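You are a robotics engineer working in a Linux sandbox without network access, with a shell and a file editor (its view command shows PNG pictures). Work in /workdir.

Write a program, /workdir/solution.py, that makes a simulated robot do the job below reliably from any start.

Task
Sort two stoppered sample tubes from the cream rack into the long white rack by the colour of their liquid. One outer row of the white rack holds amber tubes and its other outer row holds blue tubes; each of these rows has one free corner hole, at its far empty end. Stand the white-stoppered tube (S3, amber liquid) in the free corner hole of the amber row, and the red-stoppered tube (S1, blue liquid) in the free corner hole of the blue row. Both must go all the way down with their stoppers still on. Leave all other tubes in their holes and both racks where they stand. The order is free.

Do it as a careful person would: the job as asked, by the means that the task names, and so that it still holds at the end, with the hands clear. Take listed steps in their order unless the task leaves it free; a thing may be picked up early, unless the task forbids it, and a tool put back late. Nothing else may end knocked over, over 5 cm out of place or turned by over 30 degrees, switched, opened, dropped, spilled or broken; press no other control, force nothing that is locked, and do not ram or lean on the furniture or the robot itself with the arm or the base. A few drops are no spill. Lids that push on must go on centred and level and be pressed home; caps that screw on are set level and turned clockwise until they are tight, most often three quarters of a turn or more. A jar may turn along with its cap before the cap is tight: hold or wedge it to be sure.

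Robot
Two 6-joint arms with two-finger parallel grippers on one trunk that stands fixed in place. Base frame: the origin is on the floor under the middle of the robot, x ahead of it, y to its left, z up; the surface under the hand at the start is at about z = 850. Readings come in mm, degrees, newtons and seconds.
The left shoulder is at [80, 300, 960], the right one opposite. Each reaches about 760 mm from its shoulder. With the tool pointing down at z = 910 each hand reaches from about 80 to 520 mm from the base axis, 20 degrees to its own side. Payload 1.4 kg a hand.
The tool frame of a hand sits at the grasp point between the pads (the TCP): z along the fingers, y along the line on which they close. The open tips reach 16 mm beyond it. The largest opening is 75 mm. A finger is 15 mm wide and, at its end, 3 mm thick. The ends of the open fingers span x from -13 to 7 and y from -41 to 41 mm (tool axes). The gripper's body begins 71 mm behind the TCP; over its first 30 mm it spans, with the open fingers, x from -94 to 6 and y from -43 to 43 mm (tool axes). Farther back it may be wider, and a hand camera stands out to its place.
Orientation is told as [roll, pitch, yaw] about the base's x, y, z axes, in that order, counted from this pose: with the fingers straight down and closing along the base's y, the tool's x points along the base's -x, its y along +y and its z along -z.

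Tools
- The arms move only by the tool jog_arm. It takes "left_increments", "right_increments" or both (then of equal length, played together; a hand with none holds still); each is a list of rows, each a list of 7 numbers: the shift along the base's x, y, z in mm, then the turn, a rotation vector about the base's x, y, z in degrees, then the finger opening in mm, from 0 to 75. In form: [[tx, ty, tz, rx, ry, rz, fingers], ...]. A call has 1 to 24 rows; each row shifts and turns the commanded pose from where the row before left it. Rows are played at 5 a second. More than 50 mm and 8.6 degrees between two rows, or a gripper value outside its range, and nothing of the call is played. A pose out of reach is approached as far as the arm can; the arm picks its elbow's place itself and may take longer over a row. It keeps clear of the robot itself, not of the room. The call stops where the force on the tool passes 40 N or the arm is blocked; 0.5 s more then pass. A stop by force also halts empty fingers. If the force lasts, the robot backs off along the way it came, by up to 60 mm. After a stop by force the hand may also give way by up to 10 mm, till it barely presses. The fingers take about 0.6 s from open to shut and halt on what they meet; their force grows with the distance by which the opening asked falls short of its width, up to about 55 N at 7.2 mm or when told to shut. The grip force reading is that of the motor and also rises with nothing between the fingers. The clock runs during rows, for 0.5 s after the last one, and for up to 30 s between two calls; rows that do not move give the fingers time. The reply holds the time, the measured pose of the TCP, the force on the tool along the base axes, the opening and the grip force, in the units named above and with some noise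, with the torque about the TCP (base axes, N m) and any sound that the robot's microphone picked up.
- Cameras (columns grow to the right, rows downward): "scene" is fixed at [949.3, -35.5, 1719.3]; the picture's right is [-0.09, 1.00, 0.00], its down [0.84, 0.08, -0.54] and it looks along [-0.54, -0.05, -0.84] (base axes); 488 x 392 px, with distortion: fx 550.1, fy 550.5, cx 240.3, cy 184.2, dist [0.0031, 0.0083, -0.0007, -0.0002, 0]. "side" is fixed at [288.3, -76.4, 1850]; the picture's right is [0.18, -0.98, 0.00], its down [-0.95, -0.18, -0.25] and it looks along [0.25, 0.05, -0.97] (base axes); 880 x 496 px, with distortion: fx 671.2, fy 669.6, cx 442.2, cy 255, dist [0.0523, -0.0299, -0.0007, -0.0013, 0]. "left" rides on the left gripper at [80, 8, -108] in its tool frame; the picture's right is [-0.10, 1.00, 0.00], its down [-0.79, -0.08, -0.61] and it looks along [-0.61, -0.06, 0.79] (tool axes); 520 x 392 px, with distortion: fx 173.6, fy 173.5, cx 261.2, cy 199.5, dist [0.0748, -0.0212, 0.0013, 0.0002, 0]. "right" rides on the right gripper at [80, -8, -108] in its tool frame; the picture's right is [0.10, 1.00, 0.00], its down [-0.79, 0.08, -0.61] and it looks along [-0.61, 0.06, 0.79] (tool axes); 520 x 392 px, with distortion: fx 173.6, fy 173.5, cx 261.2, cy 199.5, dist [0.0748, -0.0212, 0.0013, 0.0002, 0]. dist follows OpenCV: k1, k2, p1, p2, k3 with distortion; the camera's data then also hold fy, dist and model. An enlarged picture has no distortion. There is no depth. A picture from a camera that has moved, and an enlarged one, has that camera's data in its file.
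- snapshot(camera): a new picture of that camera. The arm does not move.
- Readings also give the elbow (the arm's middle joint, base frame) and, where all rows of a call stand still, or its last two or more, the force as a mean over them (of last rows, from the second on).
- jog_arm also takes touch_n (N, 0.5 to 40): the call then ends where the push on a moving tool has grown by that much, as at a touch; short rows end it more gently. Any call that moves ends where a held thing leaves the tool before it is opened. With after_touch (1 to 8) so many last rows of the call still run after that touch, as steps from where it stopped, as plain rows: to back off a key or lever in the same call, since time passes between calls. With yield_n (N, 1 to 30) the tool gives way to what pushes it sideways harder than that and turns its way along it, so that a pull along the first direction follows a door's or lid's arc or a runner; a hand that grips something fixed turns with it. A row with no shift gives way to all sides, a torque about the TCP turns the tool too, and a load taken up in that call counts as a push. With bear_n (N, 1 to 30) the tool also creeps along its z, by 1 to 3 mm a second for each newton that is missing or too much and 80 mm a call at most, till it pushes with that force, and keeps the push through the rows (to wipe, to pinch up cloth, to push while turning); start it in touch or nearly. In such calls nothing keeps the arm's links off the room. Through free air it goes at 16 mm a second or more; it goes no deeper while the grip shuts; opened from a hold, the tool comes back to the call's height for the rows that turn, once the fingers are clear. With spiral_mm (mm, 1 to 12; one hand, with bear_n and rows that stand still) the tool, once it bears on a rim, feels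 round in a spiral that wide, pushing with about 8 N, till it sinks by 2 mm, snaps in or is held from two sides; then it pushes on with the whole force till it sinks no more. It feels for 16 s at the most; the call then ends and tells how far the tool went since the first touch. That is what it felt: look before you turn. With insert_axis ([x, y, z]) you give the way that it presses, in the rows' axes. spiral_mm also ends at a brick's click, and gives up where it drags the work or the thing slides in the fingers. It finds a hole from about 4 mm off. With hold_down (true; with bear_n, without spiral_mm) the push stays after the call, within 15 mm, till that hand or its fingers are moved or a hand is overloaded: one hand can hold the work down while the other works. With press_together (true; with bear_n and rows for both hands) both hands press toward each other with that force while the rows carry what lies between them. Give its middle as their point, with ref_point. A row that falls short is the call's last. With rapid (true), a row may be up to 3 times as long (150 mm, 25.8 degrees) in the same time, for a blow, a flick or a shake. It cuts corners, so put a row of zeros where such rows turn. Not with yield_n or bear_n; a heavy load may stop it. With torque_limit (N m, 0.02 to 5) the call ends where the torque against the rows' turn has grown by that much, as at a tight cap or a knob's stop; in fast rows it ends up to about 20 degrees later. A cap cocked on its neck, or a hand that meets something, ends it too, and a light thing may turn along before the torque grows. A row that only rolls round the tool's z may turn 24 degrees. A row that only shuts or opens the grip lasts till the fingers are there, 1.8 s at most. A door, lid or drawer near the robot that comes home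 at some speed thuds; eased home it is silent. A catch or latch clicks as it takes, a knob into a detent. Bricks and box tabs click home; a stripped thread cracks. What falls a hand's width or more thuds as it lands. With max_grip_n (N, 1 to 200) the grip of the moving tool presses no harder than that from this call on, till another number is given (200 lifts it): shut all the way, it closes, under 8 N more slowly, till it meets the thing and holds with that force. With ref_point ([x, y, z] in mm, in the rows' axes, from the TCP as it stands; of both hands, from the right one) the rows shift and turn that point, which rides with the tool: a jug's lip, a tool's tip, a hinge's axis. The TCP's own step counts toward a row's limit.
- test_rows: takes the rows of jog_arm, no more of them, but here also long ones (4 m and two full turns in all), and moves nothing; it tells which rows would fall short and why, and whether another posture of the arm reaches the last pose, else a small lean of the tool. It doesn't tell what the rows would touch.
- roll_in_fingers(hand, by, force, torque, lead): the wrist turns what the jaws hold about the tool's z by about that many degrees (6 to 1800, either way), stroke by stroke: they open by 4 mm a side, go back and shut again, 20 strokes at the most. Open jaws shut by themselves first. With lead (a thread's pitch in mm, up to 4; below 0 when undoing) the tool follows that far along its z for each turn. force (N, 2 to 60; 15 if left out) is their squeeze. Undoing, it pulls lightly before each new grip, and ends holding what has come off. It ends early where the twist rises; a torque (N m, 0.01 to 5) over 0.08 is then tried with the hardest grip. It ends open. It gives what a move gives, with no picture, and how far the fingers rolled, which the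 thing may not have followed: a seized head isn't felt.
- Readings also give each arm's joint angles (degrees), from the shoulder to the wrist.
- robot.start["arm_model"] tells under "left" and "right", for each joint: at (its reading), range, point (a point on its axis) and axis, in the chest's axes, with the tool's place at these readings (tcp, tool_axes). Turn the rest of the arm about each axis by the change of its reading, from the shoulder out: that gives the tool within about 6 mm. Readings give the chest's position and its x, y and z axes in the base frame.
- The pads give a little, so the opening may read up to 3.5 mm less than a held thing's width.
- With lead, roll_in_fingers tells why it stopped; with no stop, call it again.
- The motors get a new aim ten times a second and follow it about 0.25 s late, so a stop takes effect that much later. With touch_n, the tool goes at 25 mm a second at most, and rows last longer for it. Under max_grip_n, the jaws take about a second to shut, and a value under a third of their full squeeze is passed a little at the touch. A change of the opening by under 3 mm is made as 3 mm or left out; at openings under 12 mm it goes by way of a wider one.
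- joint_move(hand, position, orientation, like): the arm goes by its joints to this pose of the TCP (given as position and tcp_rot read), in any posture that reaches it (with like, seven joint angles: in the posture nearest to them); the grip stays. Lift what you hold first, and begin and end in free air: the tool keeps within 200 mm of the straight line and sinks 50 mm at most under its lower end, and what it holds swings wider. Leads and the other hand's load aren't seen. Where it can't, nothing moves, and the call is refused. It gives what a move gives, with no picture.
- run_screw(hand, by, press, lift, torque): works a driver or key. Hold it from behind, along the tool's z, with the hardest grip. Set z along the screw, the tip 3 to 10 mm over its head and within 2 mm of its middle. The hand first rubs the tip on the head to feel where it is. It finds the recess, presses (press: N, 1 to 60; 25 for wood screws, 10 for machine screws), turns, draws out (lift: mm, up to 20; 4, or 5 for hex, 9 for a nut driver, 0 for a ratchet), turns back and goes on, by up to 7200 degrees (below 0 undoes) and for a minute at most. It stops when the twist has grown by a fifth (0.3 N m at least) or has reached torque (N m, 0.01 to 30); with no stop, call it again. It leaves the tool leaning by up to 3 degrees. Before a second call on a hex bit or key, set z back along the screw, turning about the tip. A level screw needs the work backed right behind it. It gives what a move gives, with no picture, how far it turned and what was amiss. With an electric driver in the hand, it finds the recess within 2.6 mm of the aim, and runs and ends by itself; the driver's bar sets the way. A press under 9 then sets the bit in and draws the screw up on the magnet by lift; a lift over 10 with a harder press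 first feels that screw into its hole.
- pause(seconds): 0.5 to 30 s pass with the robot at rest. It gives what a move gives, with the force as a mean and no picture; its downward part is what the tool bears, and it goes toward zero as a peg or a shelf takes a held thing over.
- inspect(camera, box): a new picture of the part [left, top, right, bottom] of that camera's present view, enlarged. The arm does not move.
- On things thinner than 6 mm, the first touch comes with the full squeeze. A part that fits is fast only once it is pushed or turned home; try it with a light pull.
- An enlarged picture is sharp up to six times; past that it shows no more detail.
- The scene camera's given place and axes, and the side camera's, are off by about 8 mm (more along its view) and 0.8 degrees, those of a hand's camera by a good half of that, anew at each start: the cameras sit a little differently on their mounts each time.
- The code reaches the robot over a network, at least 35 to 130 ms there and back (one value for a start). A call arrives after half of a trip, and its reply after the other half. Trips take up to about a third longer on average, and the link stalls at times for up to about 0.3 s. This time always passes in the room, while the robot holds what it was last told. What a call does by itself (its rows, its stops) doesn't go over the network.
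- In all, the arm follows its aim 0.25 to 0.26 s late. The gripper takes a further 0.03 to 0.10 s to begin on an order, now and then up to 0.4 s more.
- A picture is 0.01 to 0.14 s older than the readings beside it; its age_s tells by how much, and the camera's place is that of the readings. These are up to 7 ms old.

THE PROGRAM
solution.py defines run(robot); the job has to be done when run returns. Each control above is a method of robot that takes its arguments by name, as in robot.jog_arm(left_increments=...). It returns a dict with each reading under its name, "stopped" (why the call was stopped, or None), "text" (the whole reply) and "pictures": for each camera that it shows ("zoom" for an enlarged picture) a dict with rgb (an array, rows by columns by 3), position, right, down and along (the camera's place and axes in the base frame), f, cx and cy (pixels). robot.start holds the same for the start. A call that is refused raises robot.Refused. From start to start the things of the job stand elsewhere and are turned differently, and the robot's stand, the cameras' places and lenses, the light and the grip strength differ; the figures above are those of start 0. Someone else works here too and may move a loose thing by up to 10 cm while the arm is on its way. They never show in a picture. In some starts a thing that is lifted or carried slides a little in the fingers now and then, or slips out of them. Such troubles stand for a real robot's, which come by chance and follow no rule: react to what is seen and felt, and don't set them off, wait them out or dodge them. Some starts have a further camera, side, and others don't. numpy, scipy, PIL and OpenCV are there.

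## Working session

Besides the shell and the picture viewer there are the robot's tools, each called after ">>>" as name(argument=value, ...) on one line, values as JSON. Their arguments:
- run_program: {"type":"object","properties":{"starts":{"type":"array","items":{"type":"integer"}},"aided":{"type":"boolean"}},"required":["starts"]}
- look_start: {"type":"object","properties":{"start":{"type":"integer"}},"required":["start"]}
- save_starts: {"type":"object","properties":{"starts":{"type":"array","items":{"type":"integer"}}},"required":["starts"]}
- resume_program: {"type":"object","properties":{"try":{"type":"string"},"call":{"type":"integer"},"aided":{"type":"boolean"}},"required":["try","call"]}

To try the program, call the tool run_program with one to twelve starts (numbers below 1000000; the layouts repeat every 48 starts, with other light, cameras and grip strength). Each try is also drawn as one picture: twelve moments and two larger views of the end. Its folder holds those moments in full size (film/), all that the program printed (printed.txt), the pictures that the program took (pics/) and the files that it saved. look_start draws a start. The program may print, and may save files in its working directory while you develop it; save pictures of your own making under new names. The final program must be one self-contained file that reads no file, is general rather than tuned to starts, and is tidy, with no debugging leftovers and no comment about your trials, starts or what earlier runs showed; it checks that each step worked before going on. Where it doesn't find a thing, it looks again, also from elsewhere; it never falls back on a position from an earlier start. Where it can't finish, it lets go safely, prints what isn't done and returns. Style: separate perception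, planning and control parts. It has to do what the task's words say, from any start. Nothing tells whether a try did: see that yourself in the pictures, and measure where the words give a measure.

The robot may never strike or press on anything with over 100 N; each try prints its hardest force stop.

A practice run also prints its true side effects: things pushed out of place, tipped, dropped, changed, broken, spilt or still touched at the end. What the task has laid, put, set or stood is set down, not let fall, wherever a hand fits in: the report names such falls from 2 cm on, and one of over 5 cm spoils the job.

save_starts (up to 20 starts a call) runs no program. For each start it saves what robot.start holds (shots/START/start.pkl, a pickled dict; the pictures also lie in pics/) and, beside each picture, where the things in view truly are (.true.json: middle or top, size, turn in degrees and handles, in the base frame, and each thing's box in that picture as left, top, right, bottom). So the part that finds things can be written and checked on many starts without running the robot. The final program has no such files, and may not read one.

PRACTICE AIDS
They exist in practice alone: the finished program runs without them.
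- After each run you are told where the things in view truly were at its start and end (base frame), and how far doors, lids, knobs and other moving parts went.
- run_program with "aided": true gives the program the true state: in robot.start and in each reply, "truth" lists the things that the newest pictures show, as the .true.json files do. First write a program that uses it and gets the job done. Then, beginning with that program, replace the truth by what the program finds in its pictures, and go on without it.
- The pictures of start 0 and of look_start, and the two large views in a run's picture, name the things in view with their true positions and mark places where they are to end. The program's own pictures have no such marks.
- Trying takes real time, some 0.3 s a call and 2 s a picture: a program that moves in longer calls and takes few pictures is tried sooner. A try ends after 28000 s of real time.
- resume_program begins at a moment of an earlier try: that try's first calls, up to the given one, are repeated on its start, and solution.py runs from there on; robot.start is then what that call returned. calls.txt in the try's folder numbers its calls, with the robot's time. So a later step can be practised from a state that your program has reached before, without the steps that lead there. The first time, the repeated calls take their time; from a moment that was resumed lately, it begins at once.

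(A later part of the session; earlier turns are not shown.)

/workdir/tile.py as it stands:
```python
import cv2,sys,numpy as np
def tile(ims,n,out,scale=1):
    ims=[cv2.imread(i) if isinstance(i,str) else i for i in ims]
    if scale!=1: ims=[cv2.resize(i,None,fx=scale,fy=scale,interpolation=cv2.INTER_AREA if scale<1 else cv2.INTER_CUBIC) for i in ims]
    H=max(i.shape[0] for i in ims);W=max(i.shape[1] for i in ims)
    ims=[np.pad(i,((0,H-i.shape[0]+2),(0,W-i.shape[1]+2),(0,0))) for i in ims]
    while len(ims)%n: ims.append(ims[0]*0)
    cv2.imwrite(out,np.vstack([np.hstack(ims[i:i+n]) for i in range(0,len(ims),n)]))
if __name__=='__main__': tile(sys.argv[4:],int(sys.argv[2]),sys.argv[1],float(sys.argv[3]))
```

```bash
cd /workdir; cat src/h_skills.py src/i_job.py; cat dbg.py; cat exp10.py; cat dev.py; cat mk.sh
```

```text
def pick(hand, plan, slot, colour):
    """Takes a tube by its glass, just under the stopper."""
    def goal(height):
        bottom = slot_point(hand.places, slot, slot.rack.seat + height)
        return grip_pose(hand.chain, bottom, plan.pitch, plan.pick_turn)

    def settle(height, sideways, upward, gain):
        for _ in range(8):
            error = difference(goal(height), hand.tool())[:3]
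            if np.hypot(*error[:2]) < sideways and abs(error[2]) < upward:
                return
            hand.steer(gain * error)
            hand.locate(slot.rack)
        if np.linalg.norm(error) > 2 * np.hypot(sideways, upward):
            raise Trouble("the hand doesn't come to rest at the tube")

    hand.opening = 44.0
    hand.go(hand.as_read(goal(72)))
    hand.locate(slot.rack)
    hand.approach(goal(52))
    hand.locate(slot.rack)
    settle(48, 3.0, 8.0, 0.9)
    hand.opening = PICK_OPENING
    for height in (32, 16, 6):
        hand.approach(goal(height))
        hand.locate(slot.rack)
    for lower in (0, 4):
        settle(-lower, 1.4, 1.8, 0.75)
        hand.grip()
        if GLASS_WIDTHS[0] < hand.width < GLASS_WIDTHS[1]:
            break
        hand.set_opening(PICK_OPENING)
        hand.locate(slot.rack)
    else:
        raise Trouble("the fingers don't close on the glass")
    hand.track(slot.rack)
    hand.colour = colour
    hand.held = inverse(hand.tool()) @ frame(None, slot_point(hand.places, slot, slot.rack.seat))


def misalignment(hand, slot, aim=(0, 0)):
    """How the held tube is off a hole's axis: a point on it, the shift of that point, and the turn (rack's axes)."""
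    tube = hand.tube_in(slot.rack)
    point = np.clip(slot.rack.top - tube[2, 3], 0, 50) / 2 * UP
    return point, np.r_[np.add(slot.hole, aim) - apply(tube, point)[:2], 0], np.cross(tube[:3, 2], UP)


def follow_axis(hand, slot, rise, aim=(0, 0), gain=1.0, pace=CREEP_PACE):
    """One slow step of the held tube along a hole's axis, which also takes out a part of its misalignment."""
    point, shift, spin = misalignment(hand, slot, aim)
    to_base = hand.places[slot.rack][:3, :3]
    about = apply(hand.tool() @ hand.held, point)
    hand.creep(to_base @ (0.6 * gain * shift + rise * UP), to_base @ spin * 0.5 * gain, about, pace)
    if not hand.holding():
        raise Trouble("the tube has left the fingers")
    hand.track(slot.rack)


def draw_out(hand, slot, step, pace):
    """Eases the held tube up along a hole's axis till it is clear of the hole."""
    for _ in range(30):
        if hand.tube_in(slot.rack)[2, 3] > slot.rack.top + 4:
            return
        follow_axis(hand, slot, step, pace=pace)
    raise Trouble("the tube doesn't come out of its hole")


def align(hand, plan, slot):
    """Brings the held tube upright over a hole, by way of a pose from which the camera sees more of the rack."""
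    def goal(height):
        return carry_pose(hand.chain, slot_point(hand.places, slot, slot.rack.top + height), hand.held, plan.place_turn)

    high = goal(58)
    back = unit(high[:3, 2] * (-1, -1, 0))
    hand.go(hand.as_read(nudge(np.r_[55 * back, np.radians(12) * np.cross(back, UP)], high[:3, 3]) @ high))
    hand.locate(slot.rack)
    hand.approach(goal(48))
    hand.approach(goal(27))
    hand.locate(slot.rack)


def lower(hand, plan, slot, aim):
    """Eases the held tube down along a hole's axis as far as the hand fits; False if it sticks on the way."""
    rack = slot.rack
    checks = [rack.top + 30, rack.top + 10]     # heights at which the tube is measured again
    lag = waited = 0.0      # how far the tube has fallen behind its command, and steps spent on lining it up
    for _ in range(80):
        if checks and hand.tube_in(rack)[2, 3] < checks[0]:
            hand.measure_tube()
            checks.pop(0)
        height = hand.tube_in(rack)[2, 3]
        end = rack.seat + release_height(hand.chain, hand.camera_y, hand.places, slot, hand.held, plan.place_turn)
        if height < end + 1.5:
            return True
        if lag > 9.0:
            break
        _, shift, spin = misalignment(hand, slot, aim)
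        gap = min((height - plate for plate in (rack.top, rack.guide) if height - plate > -3), default=np.inf)
        drop = min(np.clip(gap / 3, 3.0, 6.0), 0.5 * (height - end) + 0.5)
        bearing = lag > 2.5 and gap < 3
        if not 0 < gap < 7:
            waited = 0
        elif not bearing and np.linalg.norm(shift) + 35 * np.linalg.norm(spin) > 0.9 + 0.1 * waited:
            drop, waited = 0.5, waited + 1
        follow_axis(hand, slot, -drop, aim, gain=0.0 if bearing else 1.0)
        sunk = height - hand.tube_in(rack)[2, 3]
        lag = max(lag + drop - sunk - 0.5, 0.0) if height - sunk < rack.top + 1.5 else 0.0
    if height < rack.guide - 8:
        return True
    follow_axis(hand, slot, lag + 4, gain=0.0)
    return False


def place(hand, plan, slot):
    """Stands the held tube in a slot and backs away."""
    hand.measure_tube(afresh=True)
    align(hand, plan, slot)
    for aim in ((0, 0), (-1, 0), (1, 0), (0, 0)):
        if lower(hand, plan, slot, aim):
            break
        draw_out(hand, slot, 6.0, CREEP_PACE)
        follow_axis(hand, slot, 14.0, pace=3.0)
    else:
        raise Trouble("the tube sticks in its hole")
    hand.set_opening(RELEASE_OPENING)
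    hand.colour = hand.held = None
    hand.steer(35 * UP - 20 * hand.tool()[:3, 2])


# ----------------------------------------------------------------------------- the job

NAMES = {BLUE: "S1 (blue, red stopper)", AMBER: "S3 (amber, white stopper)"}


class Job:
    def __init__(self, robot):
        self.robot = robot
        self.hands = [Hand(robot, side) for side in ("left", "right")]
        self.cream, self.white = cream_rack(), None
        self.slots = {}     # where each sample is known to stand

    def goal(self, colour):
        return Slot(self.white, self.white.goals[colour])

    def park(self, hand):
        yaw = 40.0 if hand.side == "left" else -10.0
        hand.travel(frame(tool_rotation(65, yaw), hand.chain.base + turn(np.radians(yaw) * UP) @ (420, 0, TRAVEL_Z + 10)))

    def get_ready(self):
        for hand in self.hands:
            hand.go(frame(None, 90 * UP) @ hand.command)
            for pitch, yaw in ((80, 0), (92, 0), (80, 15), (80, -15), (65, 0)):
                hand.go(frame(tool_rotation(pitch, yaw), hand.chain.base + (470, 0, TRAVEL_Z + 10)))
                if hand.calibrate():
                    break

    def survey(self):
        """Finds both racks with the fixed cameras."""
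        for hand in self.hands:
            self.park(hand)
        whites = [self.white] if self.white else [white_rack(), white_rack(mirrored=True)]
        places = {}
        for models in ([self.cream], whites):
            for camera in [name for name in ("side", "scene") if name in self.robot.start["pictures"]]:
                whole = View(self.robot.snapshot(camera=camera)["pictures"][camera])
                score, rack, pose = search_rack(self.robot, camera, whole, models)
                if score > GOOD_FIT:
                    places[rack] = standing(whole.pose @ pose)
                    break
            else:
                raise Trouble(f"the {models[0].name} rack isn't seen")
        self.white = list(places)[1]
        before = self.hands[0].places.get(self.cream, places[self.cream])
        if before[:3, 0] @ places[self.cream][:3, 0] < 0:       # its two ends look alike
            places[self.cream] = places[self.cream] @ frame(turn(np.pi * UP))
        for hand in self.hands:
            hand.places = dict(places)

    def find_samples(self):
        hand = min(self.hands, key=lambda hand: np.linalg.norm(hand.places[self.cream][:3, 3] - hand.chain.base))
        view, pose = hand.look_at(Slot(self.cream, (0, 0)))
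        tubes, samples = read_rack(view, self.cream, pose)
        self.cream.tubes = {hole: self.cream.seat + TUBE_LENGTH + STOPPER_HEIGHT * (hole in samples.values())
                            for hole in tubes}
        self.slots.update({colour: Slot(self.cream, hole) for colour, hole in samples.items()})

    def fetch(self, colour):
        source, target = self.slots[colour], self.goal(colour)
        plans = [plan_transfer(hand, hand.places, source, target) for hand in self.hands]
        plan = min(filter(None, plans), key=lambda plan: plan.cost, default=None)
        if plan is None:
            raise Trouble("neither hand reaches both holes")
        hand = plan.hand
        for other in self.hands:
            if other is not hand:
                self.park(other)
        hand.look_at(source)
        self.plan = plan_transfer(hand, hand.places, source, target) or plan
        pick(hand, self.plan, source, colour)
        del source.rack.tubes[source.hole], self.slots[colour]
        draw_out(hand, source, 11.0, 2.5)

    def deliver(self, hand):
        colour, target = hand.colour, self.goal(hand.colour)
        hand.look_at(target)
        place(hand, self.plan, target)
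        target.rack.tubes[target.hole] = target.rack.seat + TUBE_LENGTH + STOPPER_HEIGHT
        self.slots[colour] = target
        hand.look_at(target)

    def work(self):
        self.survey()
        for hand in self.hands:
            if hand.colour is not None and hand.holding():
                self.deliver(hand)
            hand.colour = hand.held = None
        if len(self.slots) < 2:
            self.find_samples()
        for colour in (BLUE, AMBER):
            if colour not in self.slots:
                raise Trouble(f"{NAMES[colour]} isn't seen")
            if self.slots[colour] != self.goal(colour):
                self.fetch(colour)
                self.deliver(self.plan.hand)

    def run(self):
        self.get_ready()
        for _ in range(3):
            try:
                self.work()
                break
            except Trouble as trouble:
                print(trouble)
        for hand in self.hands:
            self.park(hand)


def run(robot):
    Job(robot).run()


# ---- development logging
import pickle,time,traceback,functools
np.set_printoptions(precision=1,suppress=True,linewidth=200)
LOG=open('log.txt','w'); T0=time.time(); DATA=[]; CALLS=[0]; LAST={}
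import re
def log(*a): print(f'[{CALLS[0]}]',re.sub(r' +',' ',' '.join(map(str,a))).replace('[ ','[').replace(' ]',']'),file=LOG,flush=True)
def wrap(owner,name,after):
    old=getattr(owner,name) if isinstance(owner,type) else globals()[name]
    @functools.wraps(old)
    def new(*a,**k):
        r=old(*a,**k); after(r,*a,**k); return r
    setattr(owner,name,new) if isinstance(owner,type) else globals().__setitem__(name,new)
def announce(name):
    old=globals()[name]
    def new(*a,**k):
        log('>>',name); CUR['slot']=next((x for x in a if isinstance(x,Slot)),None); r=old(*a,**k); log('<<',name,r); return r
    globals()[name]=new
CUR={'slot':None}; BAD=[]
for n in ('pick','align','lower','draw_out','place'): announce(n)
wrap(None,'fit_rack',lambda r,*a,**k:LAST.setdefault('s',[]).append(round(float(r[1]),2)))
def state(h):
    s=CUR['slot']; o=''
    if s:
        if h.held is None:
            T=h.tool(); e=apply(T,GRIP_POINT)-slot_point(h.places,s,s.rack.seat); o=f'grip pt {turn(-np.radians(h.chain.bearing(T[:3,3]))*UP)@e} pitch {np.degrees(np.arccos(-T[2,2])):.1f}'
        else:
            T=inverse(h.places[s.rack])@h.tool()@h.held; o=f'tip {T[:3,3]-np.r_[s.hole,s.rack.top]} lean {np.degrees(T[:2,2])}'
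    return o+f' lead {difference(h.command,h.pose)[:3]} w {h.width} spare {h.chain.spare_reach(h.command):.0f}'
wrap(Hand,'locate',lambda r,h,rack,wide=False:log(h.side[0],rack.name,LAST.pop('s',None),state(h),(f'place {h.places[rack][:3,3]} tilt {np.degrees(turn_vector(h.tilt))}' if wide else '')))
wrap(Hand,'track',lambda r,h,rack:log(h.side[0],LAST.pop('s',None),state(h)))
wrap(TubeFit,'best',lambda r,f:log('  tube',round(r[1],2),round(r[2],2),'moved tip',apply(inverse(f.pivot)@r[0],0*UP)-apply(inverse(f.pivot)@f.start,0*UP),'top',apply(inverse(f.pivot)@r[0],100*UP)-apply(inverse(f.pivot)@f.start,100*UP)))
wrap(Hand,'calibrate',lambda r,h:log('mount',h.side,r,h.mount[:3,3]))
wrap(Arm,'grip',lambda r,h:log('grip',h.width))
wrap(None,'search_rack',lambda r,robot,cam,whole,models:log('search',cam,models[0].name,LAST.pop('s',None),None if r[1] is None else ((whole.pose@r[2])[:3,3],np.degrees(turn_vector((whole.pose@r[2])[:3,:3])))))
wrap(None,'read_rack',lambda r,*a:log('contents',np.array(r[0]).tolist(),{k:np.array(v).tolist() for k,v in r[1].items()}))
wrap(None,'plan_transfer',lambda r,h,*a:log('plan',h.side,r and (round(r.cost),*r[2:])))
wrap(Trouble,'__init__',lambda r,s,*a:log('TROUBLE',*a,LAST.pop('s',None)))
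class Proxy:
    def __init__(s,robot): s._r=robot; s.start=robot.start; s.Refused=robot.Refused
    def __getattr__(s,n):
        def call(**k):
            if len(BAD)>1: raise SystemError('blow-up?')
            CALLS[0]+=1; t=time.time(); r=getattr(s._r,n)(**k)
            LAST.update({h:r.get(h+'_wrist_force') for h in ('left','right')})
            if n=='jog_arm' and time.time()-t>20+4*len(k.get('left_increments') or k.get('right_increments'))*.2: log('SLOW',time.time()-t); BAD.append(1)
            if r.get('stopped'): log('STOPPED',r['stopped'])
            for line in r['text'].splitlines():
                if any(w in line for w in ('sound','thud','click','heard','short')): log('TEXT',line[:200])
            return r
        return call
_run=run
def run(robot):
    try: _run(Proxy(robot))
    except Exception: log(traceback.format_exc()[-700:]); print(traceback.format_exc()[-120:])
    log('real',round(time.time()-T0))

# ---- experiment: stop over the hole, look from everywhere
OUT=[]
def shot(robot,cam,box=None):
    r=robot.inspect(camera=cam,box=box) if box else robot.snapshot(camera=cam)
    return r['pictures']['zoom' if box else cam], r.get('truth')
def fixed_zoom(robot,cam,pts):
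    whole=View(robot.start['pictures'][cam]); got={}
    class R:
        def inspect(s,**k): got['r']=robot.inspect(**k); return got['r']
    enlarge(R(),cam,whole,apply(inverse(whole.pose),pts),4.0); return got['r']['pictures']['zoom'],got['r'].get('truth')
def record(hand,slot,tag):
    robot=hand.robot; rec=dict(tag=tag,side=hand.side,colour=hand.colour,mount=hand.mount,hole=slot.hole)
    for name,part in (('top',(75,118)),('low',(-14,30)),('all',(-25,125))):
        got={}
        class R:
            def inspect(s,**k): got['r']=robot.inspect(**k); return got['r']
        enlarge(R(),hand.side,hand.lens,apply(inverse(hand.mount)@hand.held,np.outer(part,UP)),4.0); rec[name]=got['r']['pictures']['zoom']
    rec.update(held=hand.held,tube=hand.tube_in(slot.rack),rack_in_cam=inverse(hand.camera())@hand.places[slot.rack])
    W=FIX['white']
    for cam in ('scene','side'):
        rec[cam],tr=fixed_zoom(robot,cam,apply(W,[(*slot.hole,90),(*slot.hole,235)])); rec[cam+'_truth']=tr
        if tag==0: rec[cam+'_rack']=fixed_zoom(robot,cam,apply(W,slot.rack.corners))[0]
    rec['W']=W; OUT.append(rec); pickle.dump(OUT,open('out.pkl','wb'))
FIX={}
def lower(hand,plan,slot,aim):
    CUR['slot']=slot
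    for tag,h in enumerate((20,11,5)):
        hand.measure_tube()
        for _ in range(12):
            z=hand.tube_in(slot.rack)[2,3]-slot.rack.top
            if z<h+1.5: break
            follow_axis(hand,slot,-min(5,(z-h)*.6+.5))
        record(hand,slot,tag)
    raise SystemExit
def work(self):
    self.survey(); FIX['white']=self.hands[0].places[self.white]; self.find_samples()
    colour=AMBER if self.hands[0].places[self.cream][1,3] in () or int(round(self.robot.start['truth_cy'])) in AMBER_AT else BLUE
    self.fetch(colour); self.deliver(self.plan.hand)
Job.work=work
AMBER_AT=(63,423,90)
_run2=run
def run(robot):
    tr=robot.start['truth']; tr=tr['things'] if isinstance(tr,dict) else tr
    robot.start['truth_cy']=[t for t in tr if t['name']=='cream tube rack'][0]['centre'][1]
    try: _run2(robot)
    except SystemExit: pass
import glob,pickle,json,time,os
for _f in sorted(glob.glob('/workdir/src/[a-z]_*.py')): exec(compile(open(_f).read(),_f,'exec'))
from tile import tile
np.set_printoptions(precision=1,suppress=True,linewidth=170)
def draw(view,T,P,up=2,col=(0,0,255),im=None):
    if im is None: im=cv2.resize(view.rgb[:,:,::-1],None,fx=up,fy=up,interpolation=cv2.INTER_CUBIC)
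    for u in (view.pixels(apply(T,P[:,:3]))+.5)*up-.5:
        if np.abs(u).max()<5000: cv2.circle(im,tuple((u*16).astype(int).tolist()),12,col,-1,cv2.LINE_AA,4)
    return im
def truth(s):
    for c in ('scene','side','left','right'):
        for t in json.load(open(f'/workdir/shots/{s%48}/pics/000_{c}.true.json'))['things']:
            if t['name']=='cream tube rack':
                p=np.array(t['centre']); p[2]=850; return {'cream':p,'white':p+[164.3,-240,0]}
#!/bin/bash
cd /workdir; cat src/[a-z]_*.py $@ > solution.py; python3 -m py_compile solution.py
```

```bash
cd /workdir; cat runs/022_start4/log.txt | cut -c1-220 | head -80; cat t13.py; cat t14.py; cat pc.py; cat t18.py
```

```text
[3] mount left True [82.5 9.5 -114.]
[6] mount right True [84.5 -8.3 -108.1]
[10] search side cream [0.89] (array([456. , 62. , 865.1]), array([-0.9, -0.7, -0.4]))
[12] search side white [0.61, 0.66, 0.65, 0.65] (array([618.2, -178.3, 863.5]), array([-1.6, 1.8, 179.7]))
[15] l cream [0.81, 0.83] lead [-1.3 0.3 2.9] w 74.9 spare 149 place [446.8 56.1 861.4] tilt [-0.6 4.7 0.]
[15] contents [[-13.0, 13.0], [-13.0, 65.0], [13.0, -13.0], [13.0, 39.0]] {0: [-13.0, 65.0], 1: [-13.0, 13.0]}
[15] plan left (8, 68, 8, -16)
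[15] plan right (5, 70, -8, 0)
[19] r cream [0.83, 0.88] lead [-1. -0. 4.2] w 74.9 spare 97 place [450.2 61.9 852.] tilt [-1.1 0.5 0.]
[19] plan right (5, 70, -8, 0)
[19] >> pick
[21] r cream [0.93] grip pt [-0.1 -3.4 152.] pitch 70.6 lead [-1.5 1.5 -7.] w 44.1 spare 175 
[23] r cream [0.88] grip pt [0. -1. 122.1] pitch 69.7 lead [-2. 1.8 -5.2] w 44.1 spare 185 
[25] r cream [0.81] grip pt [0.1 -1. 104.8] pitch 69.9 lead [-2.4 1.8 -5.5] w 30.0 spare 193 
[27] r cream [0.74] grip pt [0.1 0.2 88.] pitch 69.4 lead [-2.3 1.3 -5.] w 30.0 spare 199 
[29] r cream [0.82] grip pt [0.5 0.1 77.9] pitch 70.2 lead [-2.2 1.1 -4.8] w 30.0 spare 205 
[31] r cream [0.82] grip pt [0.4 0.3 73.6] pitch 70.3 lead [-2.5 0.5 -4.7] w 30.0 spare 206 
[32] grip 11.8
[33] r [0.82] grip pt [1. 0.4 73.9] pitch 70.6 lead [-2.8 0.2 -4.7] w 11.8 spare 206
[33] << pick None
[33] >> draw_out
[35] r [0.8] tip [-0.7 -1.1 -55.] lean [0.3 0.4] lead [-1.7 1. 5.1] w 11.8 spare 203
[37] r [0.78] tip [-0.9 -2. -49.3] lean [1. 1.1] lead [-0.2 3. 10.6] w 11.8 spare 199
[39] r [0.72] tip [0.3 -0.5 -38.4] lean [0.6 0.8] lead [-1. 2.5 10.5] w 11.8 spare 197
[41] r [0.77] tip [0.5 -0.2 -26.7] lean [-0. 0.3] lead [-1.3 2.2 10.] w 11.8 spare 195
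[43] r [0.82] tip [-0.5 -0.3 -16.1] lean [0. 0.2] lead [-0.8 2.7 10.5] w 11.8 spare 191
[45] r [0.86] tip [0.4 0.4 -4.7] lean [-0. 0.3] lead [-1.5 1.8 10.] w 11.8 spare 186
[47] r [0.87] tip [0.1 0.7 6.] lean [-0.1 0.] lead [-1.1 2.1 10.5] w 11.8 spare 181
[47] << draw_out None
[50] r white [0.69, 0.73] tip [8.5 -207.3 110.3] lean [31.8 12.6] lead [-1. -0.2 4.9] w 11.8 spare 18 place [612.9 -178.9 850.9] tilt [-0.5 0.7 0.]
[50] >> place
[51]  tube 0.82 0.46 moved tip [-0.1 0.8 -0.1] top [0.2 0. -0.1]
[53]  tube 0.79 0.52 moved tip [-0. 0.1 0.1] top [-0.1 0.2 0.1]
[53] >> align
[55] r white [0.78] tip [66.6 31.4 53.3] lean [-12.2 -4.6] lead [-2.3 0.9 5.2] w 11.8 spare 93 
[58] r white [0.91] tip [-0.6 -0.1 28.6] lean [0.5 0.1] lead [0.3 1.6 -5.1] w 11.8 spare 121 
[58] << align None
[60]  tube 0.84 0.63 moved tip [-0.1 0. 0.] top [0.2 0.1 0.]
[62] r [0.89] tip [0. -0.1 23.5] lean [-0.1 -0.2] lead [0.2 0.9 -5.1] w 11.8 spare 123
[64] r [0.89] tip [-0.5 -0.3 22.1] lean [0. -0.2] lead [-0.3 1.1 -6.3] w 11.8 spare 125
[66] r [0.86] tip [0.3 -0. 18.6] lean [-0.1 -0.3] lead [-0.1 1.1 -4.5] w 11.8 spare 127
[75]  tube 0.8 0.61 moved tip [-0.1 -0. -0.] top [-0. -0. -0.]
[77] r [0.87] tip [-0.1 -0.3 13.6] lean [0.2 -0.1] lead [0.2 0.4 -4.6] w 11.8 spare 130
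[79] r [0.88] tip [-0.1 -0.6 12.] lean [0.3 -0.1] lead [0.1 0.9 -5.] w 11.8 spare 131
[86]  tube 0.8 0.63 moved tip [0.1 0. 0.] top [-0. -0. 0.]
[88] r [0.85] tip [0.4 -0.4 8.6] lean [0.2 -0.1] lead [0.7 0.8 -6.4] w 11.8 spare 133
[90] r [0.84] tip [0.3 -0.6 5.6] lean [0.1 -0.1] lead [0.7 0.7 -5.8] w 11.8 spare 133
from dev import *
import collections
acc=collections.defaultdict(list)
for s in range(40):
    seen={}
    for c in ('scene','side','left','right'):
        f=f'shots/{s}/pics/000_{c}.true.json'
        if not os.path.exists(f): continue
        for t in json.load(open(f))['things']:
            seen[(t['name'],tuple(t.get('centre') or t.get('top')))]=t
    cr=[k[1] for k in seen if k[0]=='cream tube rack']
    if not cr: continue
    c=np.array(cr[0])
    for (n,p),t in seen.items():
        d=np.array(p)-c*(1,1,0)
        key=None
        for k in acc:
            if k[0]==n and np.linalg.norm(np.array(k[1])-d)<5: key=k
        acc[key or (n,tuple(d))].append(np.r_[d,t.get('yaw',0)])
for k in sorted(acc,key=lambda k:(round(k[1][0]/20),k[1][1])):
    a=np.array(acc[k]); print(k[0][:30].ljust(30),len(a),np.round(a.mean(0),2).tolist(),np.round(a.std(0)[:2],2).tolist())
from dev import *
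from pc import pics
import collections,sys
def load(f):
    d=json.load(open(f[:-4]+'.json')); d['rgb']=cv2.imread(f)[:,:,::-1]; return View(d)
if __name__=='__main__':
  white=white_rack(); P=pics('runs/020_start2')
  for calls,place,tilt in (([39,44,46,48,50,52,56,60,64,70,76,82,88,138,140,322,327,329,394],(618.4,-3.3,857.2),(2.1,2.4,0)),([421,426,428,430,434,438,442,452,462,470,476,482,499],(606.9,-3.4,860.3),(2.1,4.2,0))):
    acc=collections.defaultdict(list)
    for c in calls:
        v=load(P[c]); cam=frame(turn(np.radians(tilt))@v.pose[:3,:3],v.pose[:3,3])
        pose,sc=fit_rack(v,white,inverse(cam)@frame(None,place),0.12)
        if sc<0.7: print(c,'bad',sc); continue
        eye=inverse(pose)[:3,3]
        for i in range(4):
            for j in range(15):
                x,y=white.holes[i,j]; E=ring_samples(x,y,103,6.5,40); E=E[~white.hidden(E[:,:3],eye)]
                if len(E)<36: continue
                px,n=v.outline(pose,E)
                if not v.inside(px).all(): continue
                scale=v.f/apply(pose,(x,y,103))[2]
                if scale<1.3: continue
                g,cl=v.nearest_edges(px,n,1.5*scale)
                J=np.stack([((v.pixels(apply(pose,E[:,:3]+d))-px)*n).sum(1) for d in (np.array([1.,0,0]),np.array([0,1.,0]),(E[:,:3]-(x,y,103))/6.5)],1)
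                w=cl.copy(); s=np.zeros(3)
                for _ in range(5):
                    s=np.linalg.solve(J.T@(J*w[:,None])+1e-2*np.eye(3),J.T@(w*g)); w=cl/(1+((g-J@s)/.7)**2)
                if cl.mean()>.5: acc[i,j].append(s)
    print('----')
    for j in range(15):
        print(j,' | '.join((f'{len(acc[i,j]):2d} '+' '.join(f'{a:5.2f}' for a in np.median(acc[i,j],0))) if acc[i,j] else ' '*20 for i in range(4)))
"""tile the pictures taken at given call numbers: pc.py RUN scale cols call..."""
import sys,glob,cv2,re
from tile import tile
def pics(run):
    calls=[l.split() for l in open(run+'/calls.txt') if re.match(r'\d+ ',l)]
    ids=[int(c[0]) for c in calls if c[3] in('inspect','snapshot')]
    files=sorted(f for f in glob.glob(run+'/pics/*.png') if '/000_' not in f)
    files.sort(key=lambda f:int(f.split('/')[-1].split('_')[0]))
    assert len(ids)==len(files),(len(ids),len(files))
    return dict(zip(ids,files))
if __name__=='__main__':
    ims=[]; run=None
    for a in sys.argv[3:]:
        if not a.isdigit(): run='runs/'+a; P=pics(run); continue
        im=cv2.imread(P[int(a)])
        if 'scene' not in P[int(a)] and 'side' not in P[int(a)]: im=im[::-1,::-1].copy()
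        cv2.putText(im,a,(4,16),0,.55,(0,255,0),2); ims.append(im)
    tile(ims,int(sys.argv[2]),'v/a.png',float(sys.argv[1]))
import re,copy
from t14 import *
def pose_at(run,call,rack,side):
    P=pics('runs/'+run); L=open(f'runs/{run}/log.txt').read().splitlines()
    m=[l for l in L if 'place [' in l and f'{side} {rack.name}' in l and int(l[1:l.index(']')])<=call][-1]
    place=np.array(re.search(r'place \[(.*?)\]',m)[1].split(),float); tilt=np.array(re.search(r'tilt \[(.*?)\]',m)[1].split(),float)
    v=load(P[call]); cam=frame(turn(np.radians(tilt))@v.pose[:3,:3],v.pose[:3,3])
    pose,sc=fit_rack(v,rack,inverse(cam)@frame(None,place),0.14)
    return v,pose,sc
if __name__=='__main__':
  white=white_rack(); ims=[]
  for run,call,side in (('021_start12',80,'l'),('021_start26',76,'l'),('021_start7',82,'l'),('021_start9',84,'l'),('021_start4',78,'r')):
    v,pose,sc=pose_at(run,call,white,side); g=np.r_[white.goals[BLUE],103]; print(run,round(sc,2),'eye',inverse(pose)[:3,3]-g,'f',v.f)
    for name,sel in (('rims',lambda F:F.is_rim),('toprims',lambda F:F.is_rim&(F.edges[:,2]>100)),('outline',lambda F:~F.is_rim),('near',lambda F:F.edges[:,1]>40),('far',lambda F:F.edges[:,1]<60)):
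        F=RackFit(v,white,pose); k=sel(F); F.edges,F.is_rim=F.edges[k],F.is_rim[k]
        p=F.refine(pose,(1.5,1,.8,.6,.6,.6,.6,.6)); print('   ',name,k.sum(),apply(inverse(p)@pose,g)-g,np.degrees(turn_vector((inverse(p)@pose)[:3,:3])))
    if len(ims)<1: F=RackFit(v,white,pose); ims.append(draw(v,pose,F.edges,up=2)[::-1,::-1])
  tile(ims,1,'v/a.png')
```

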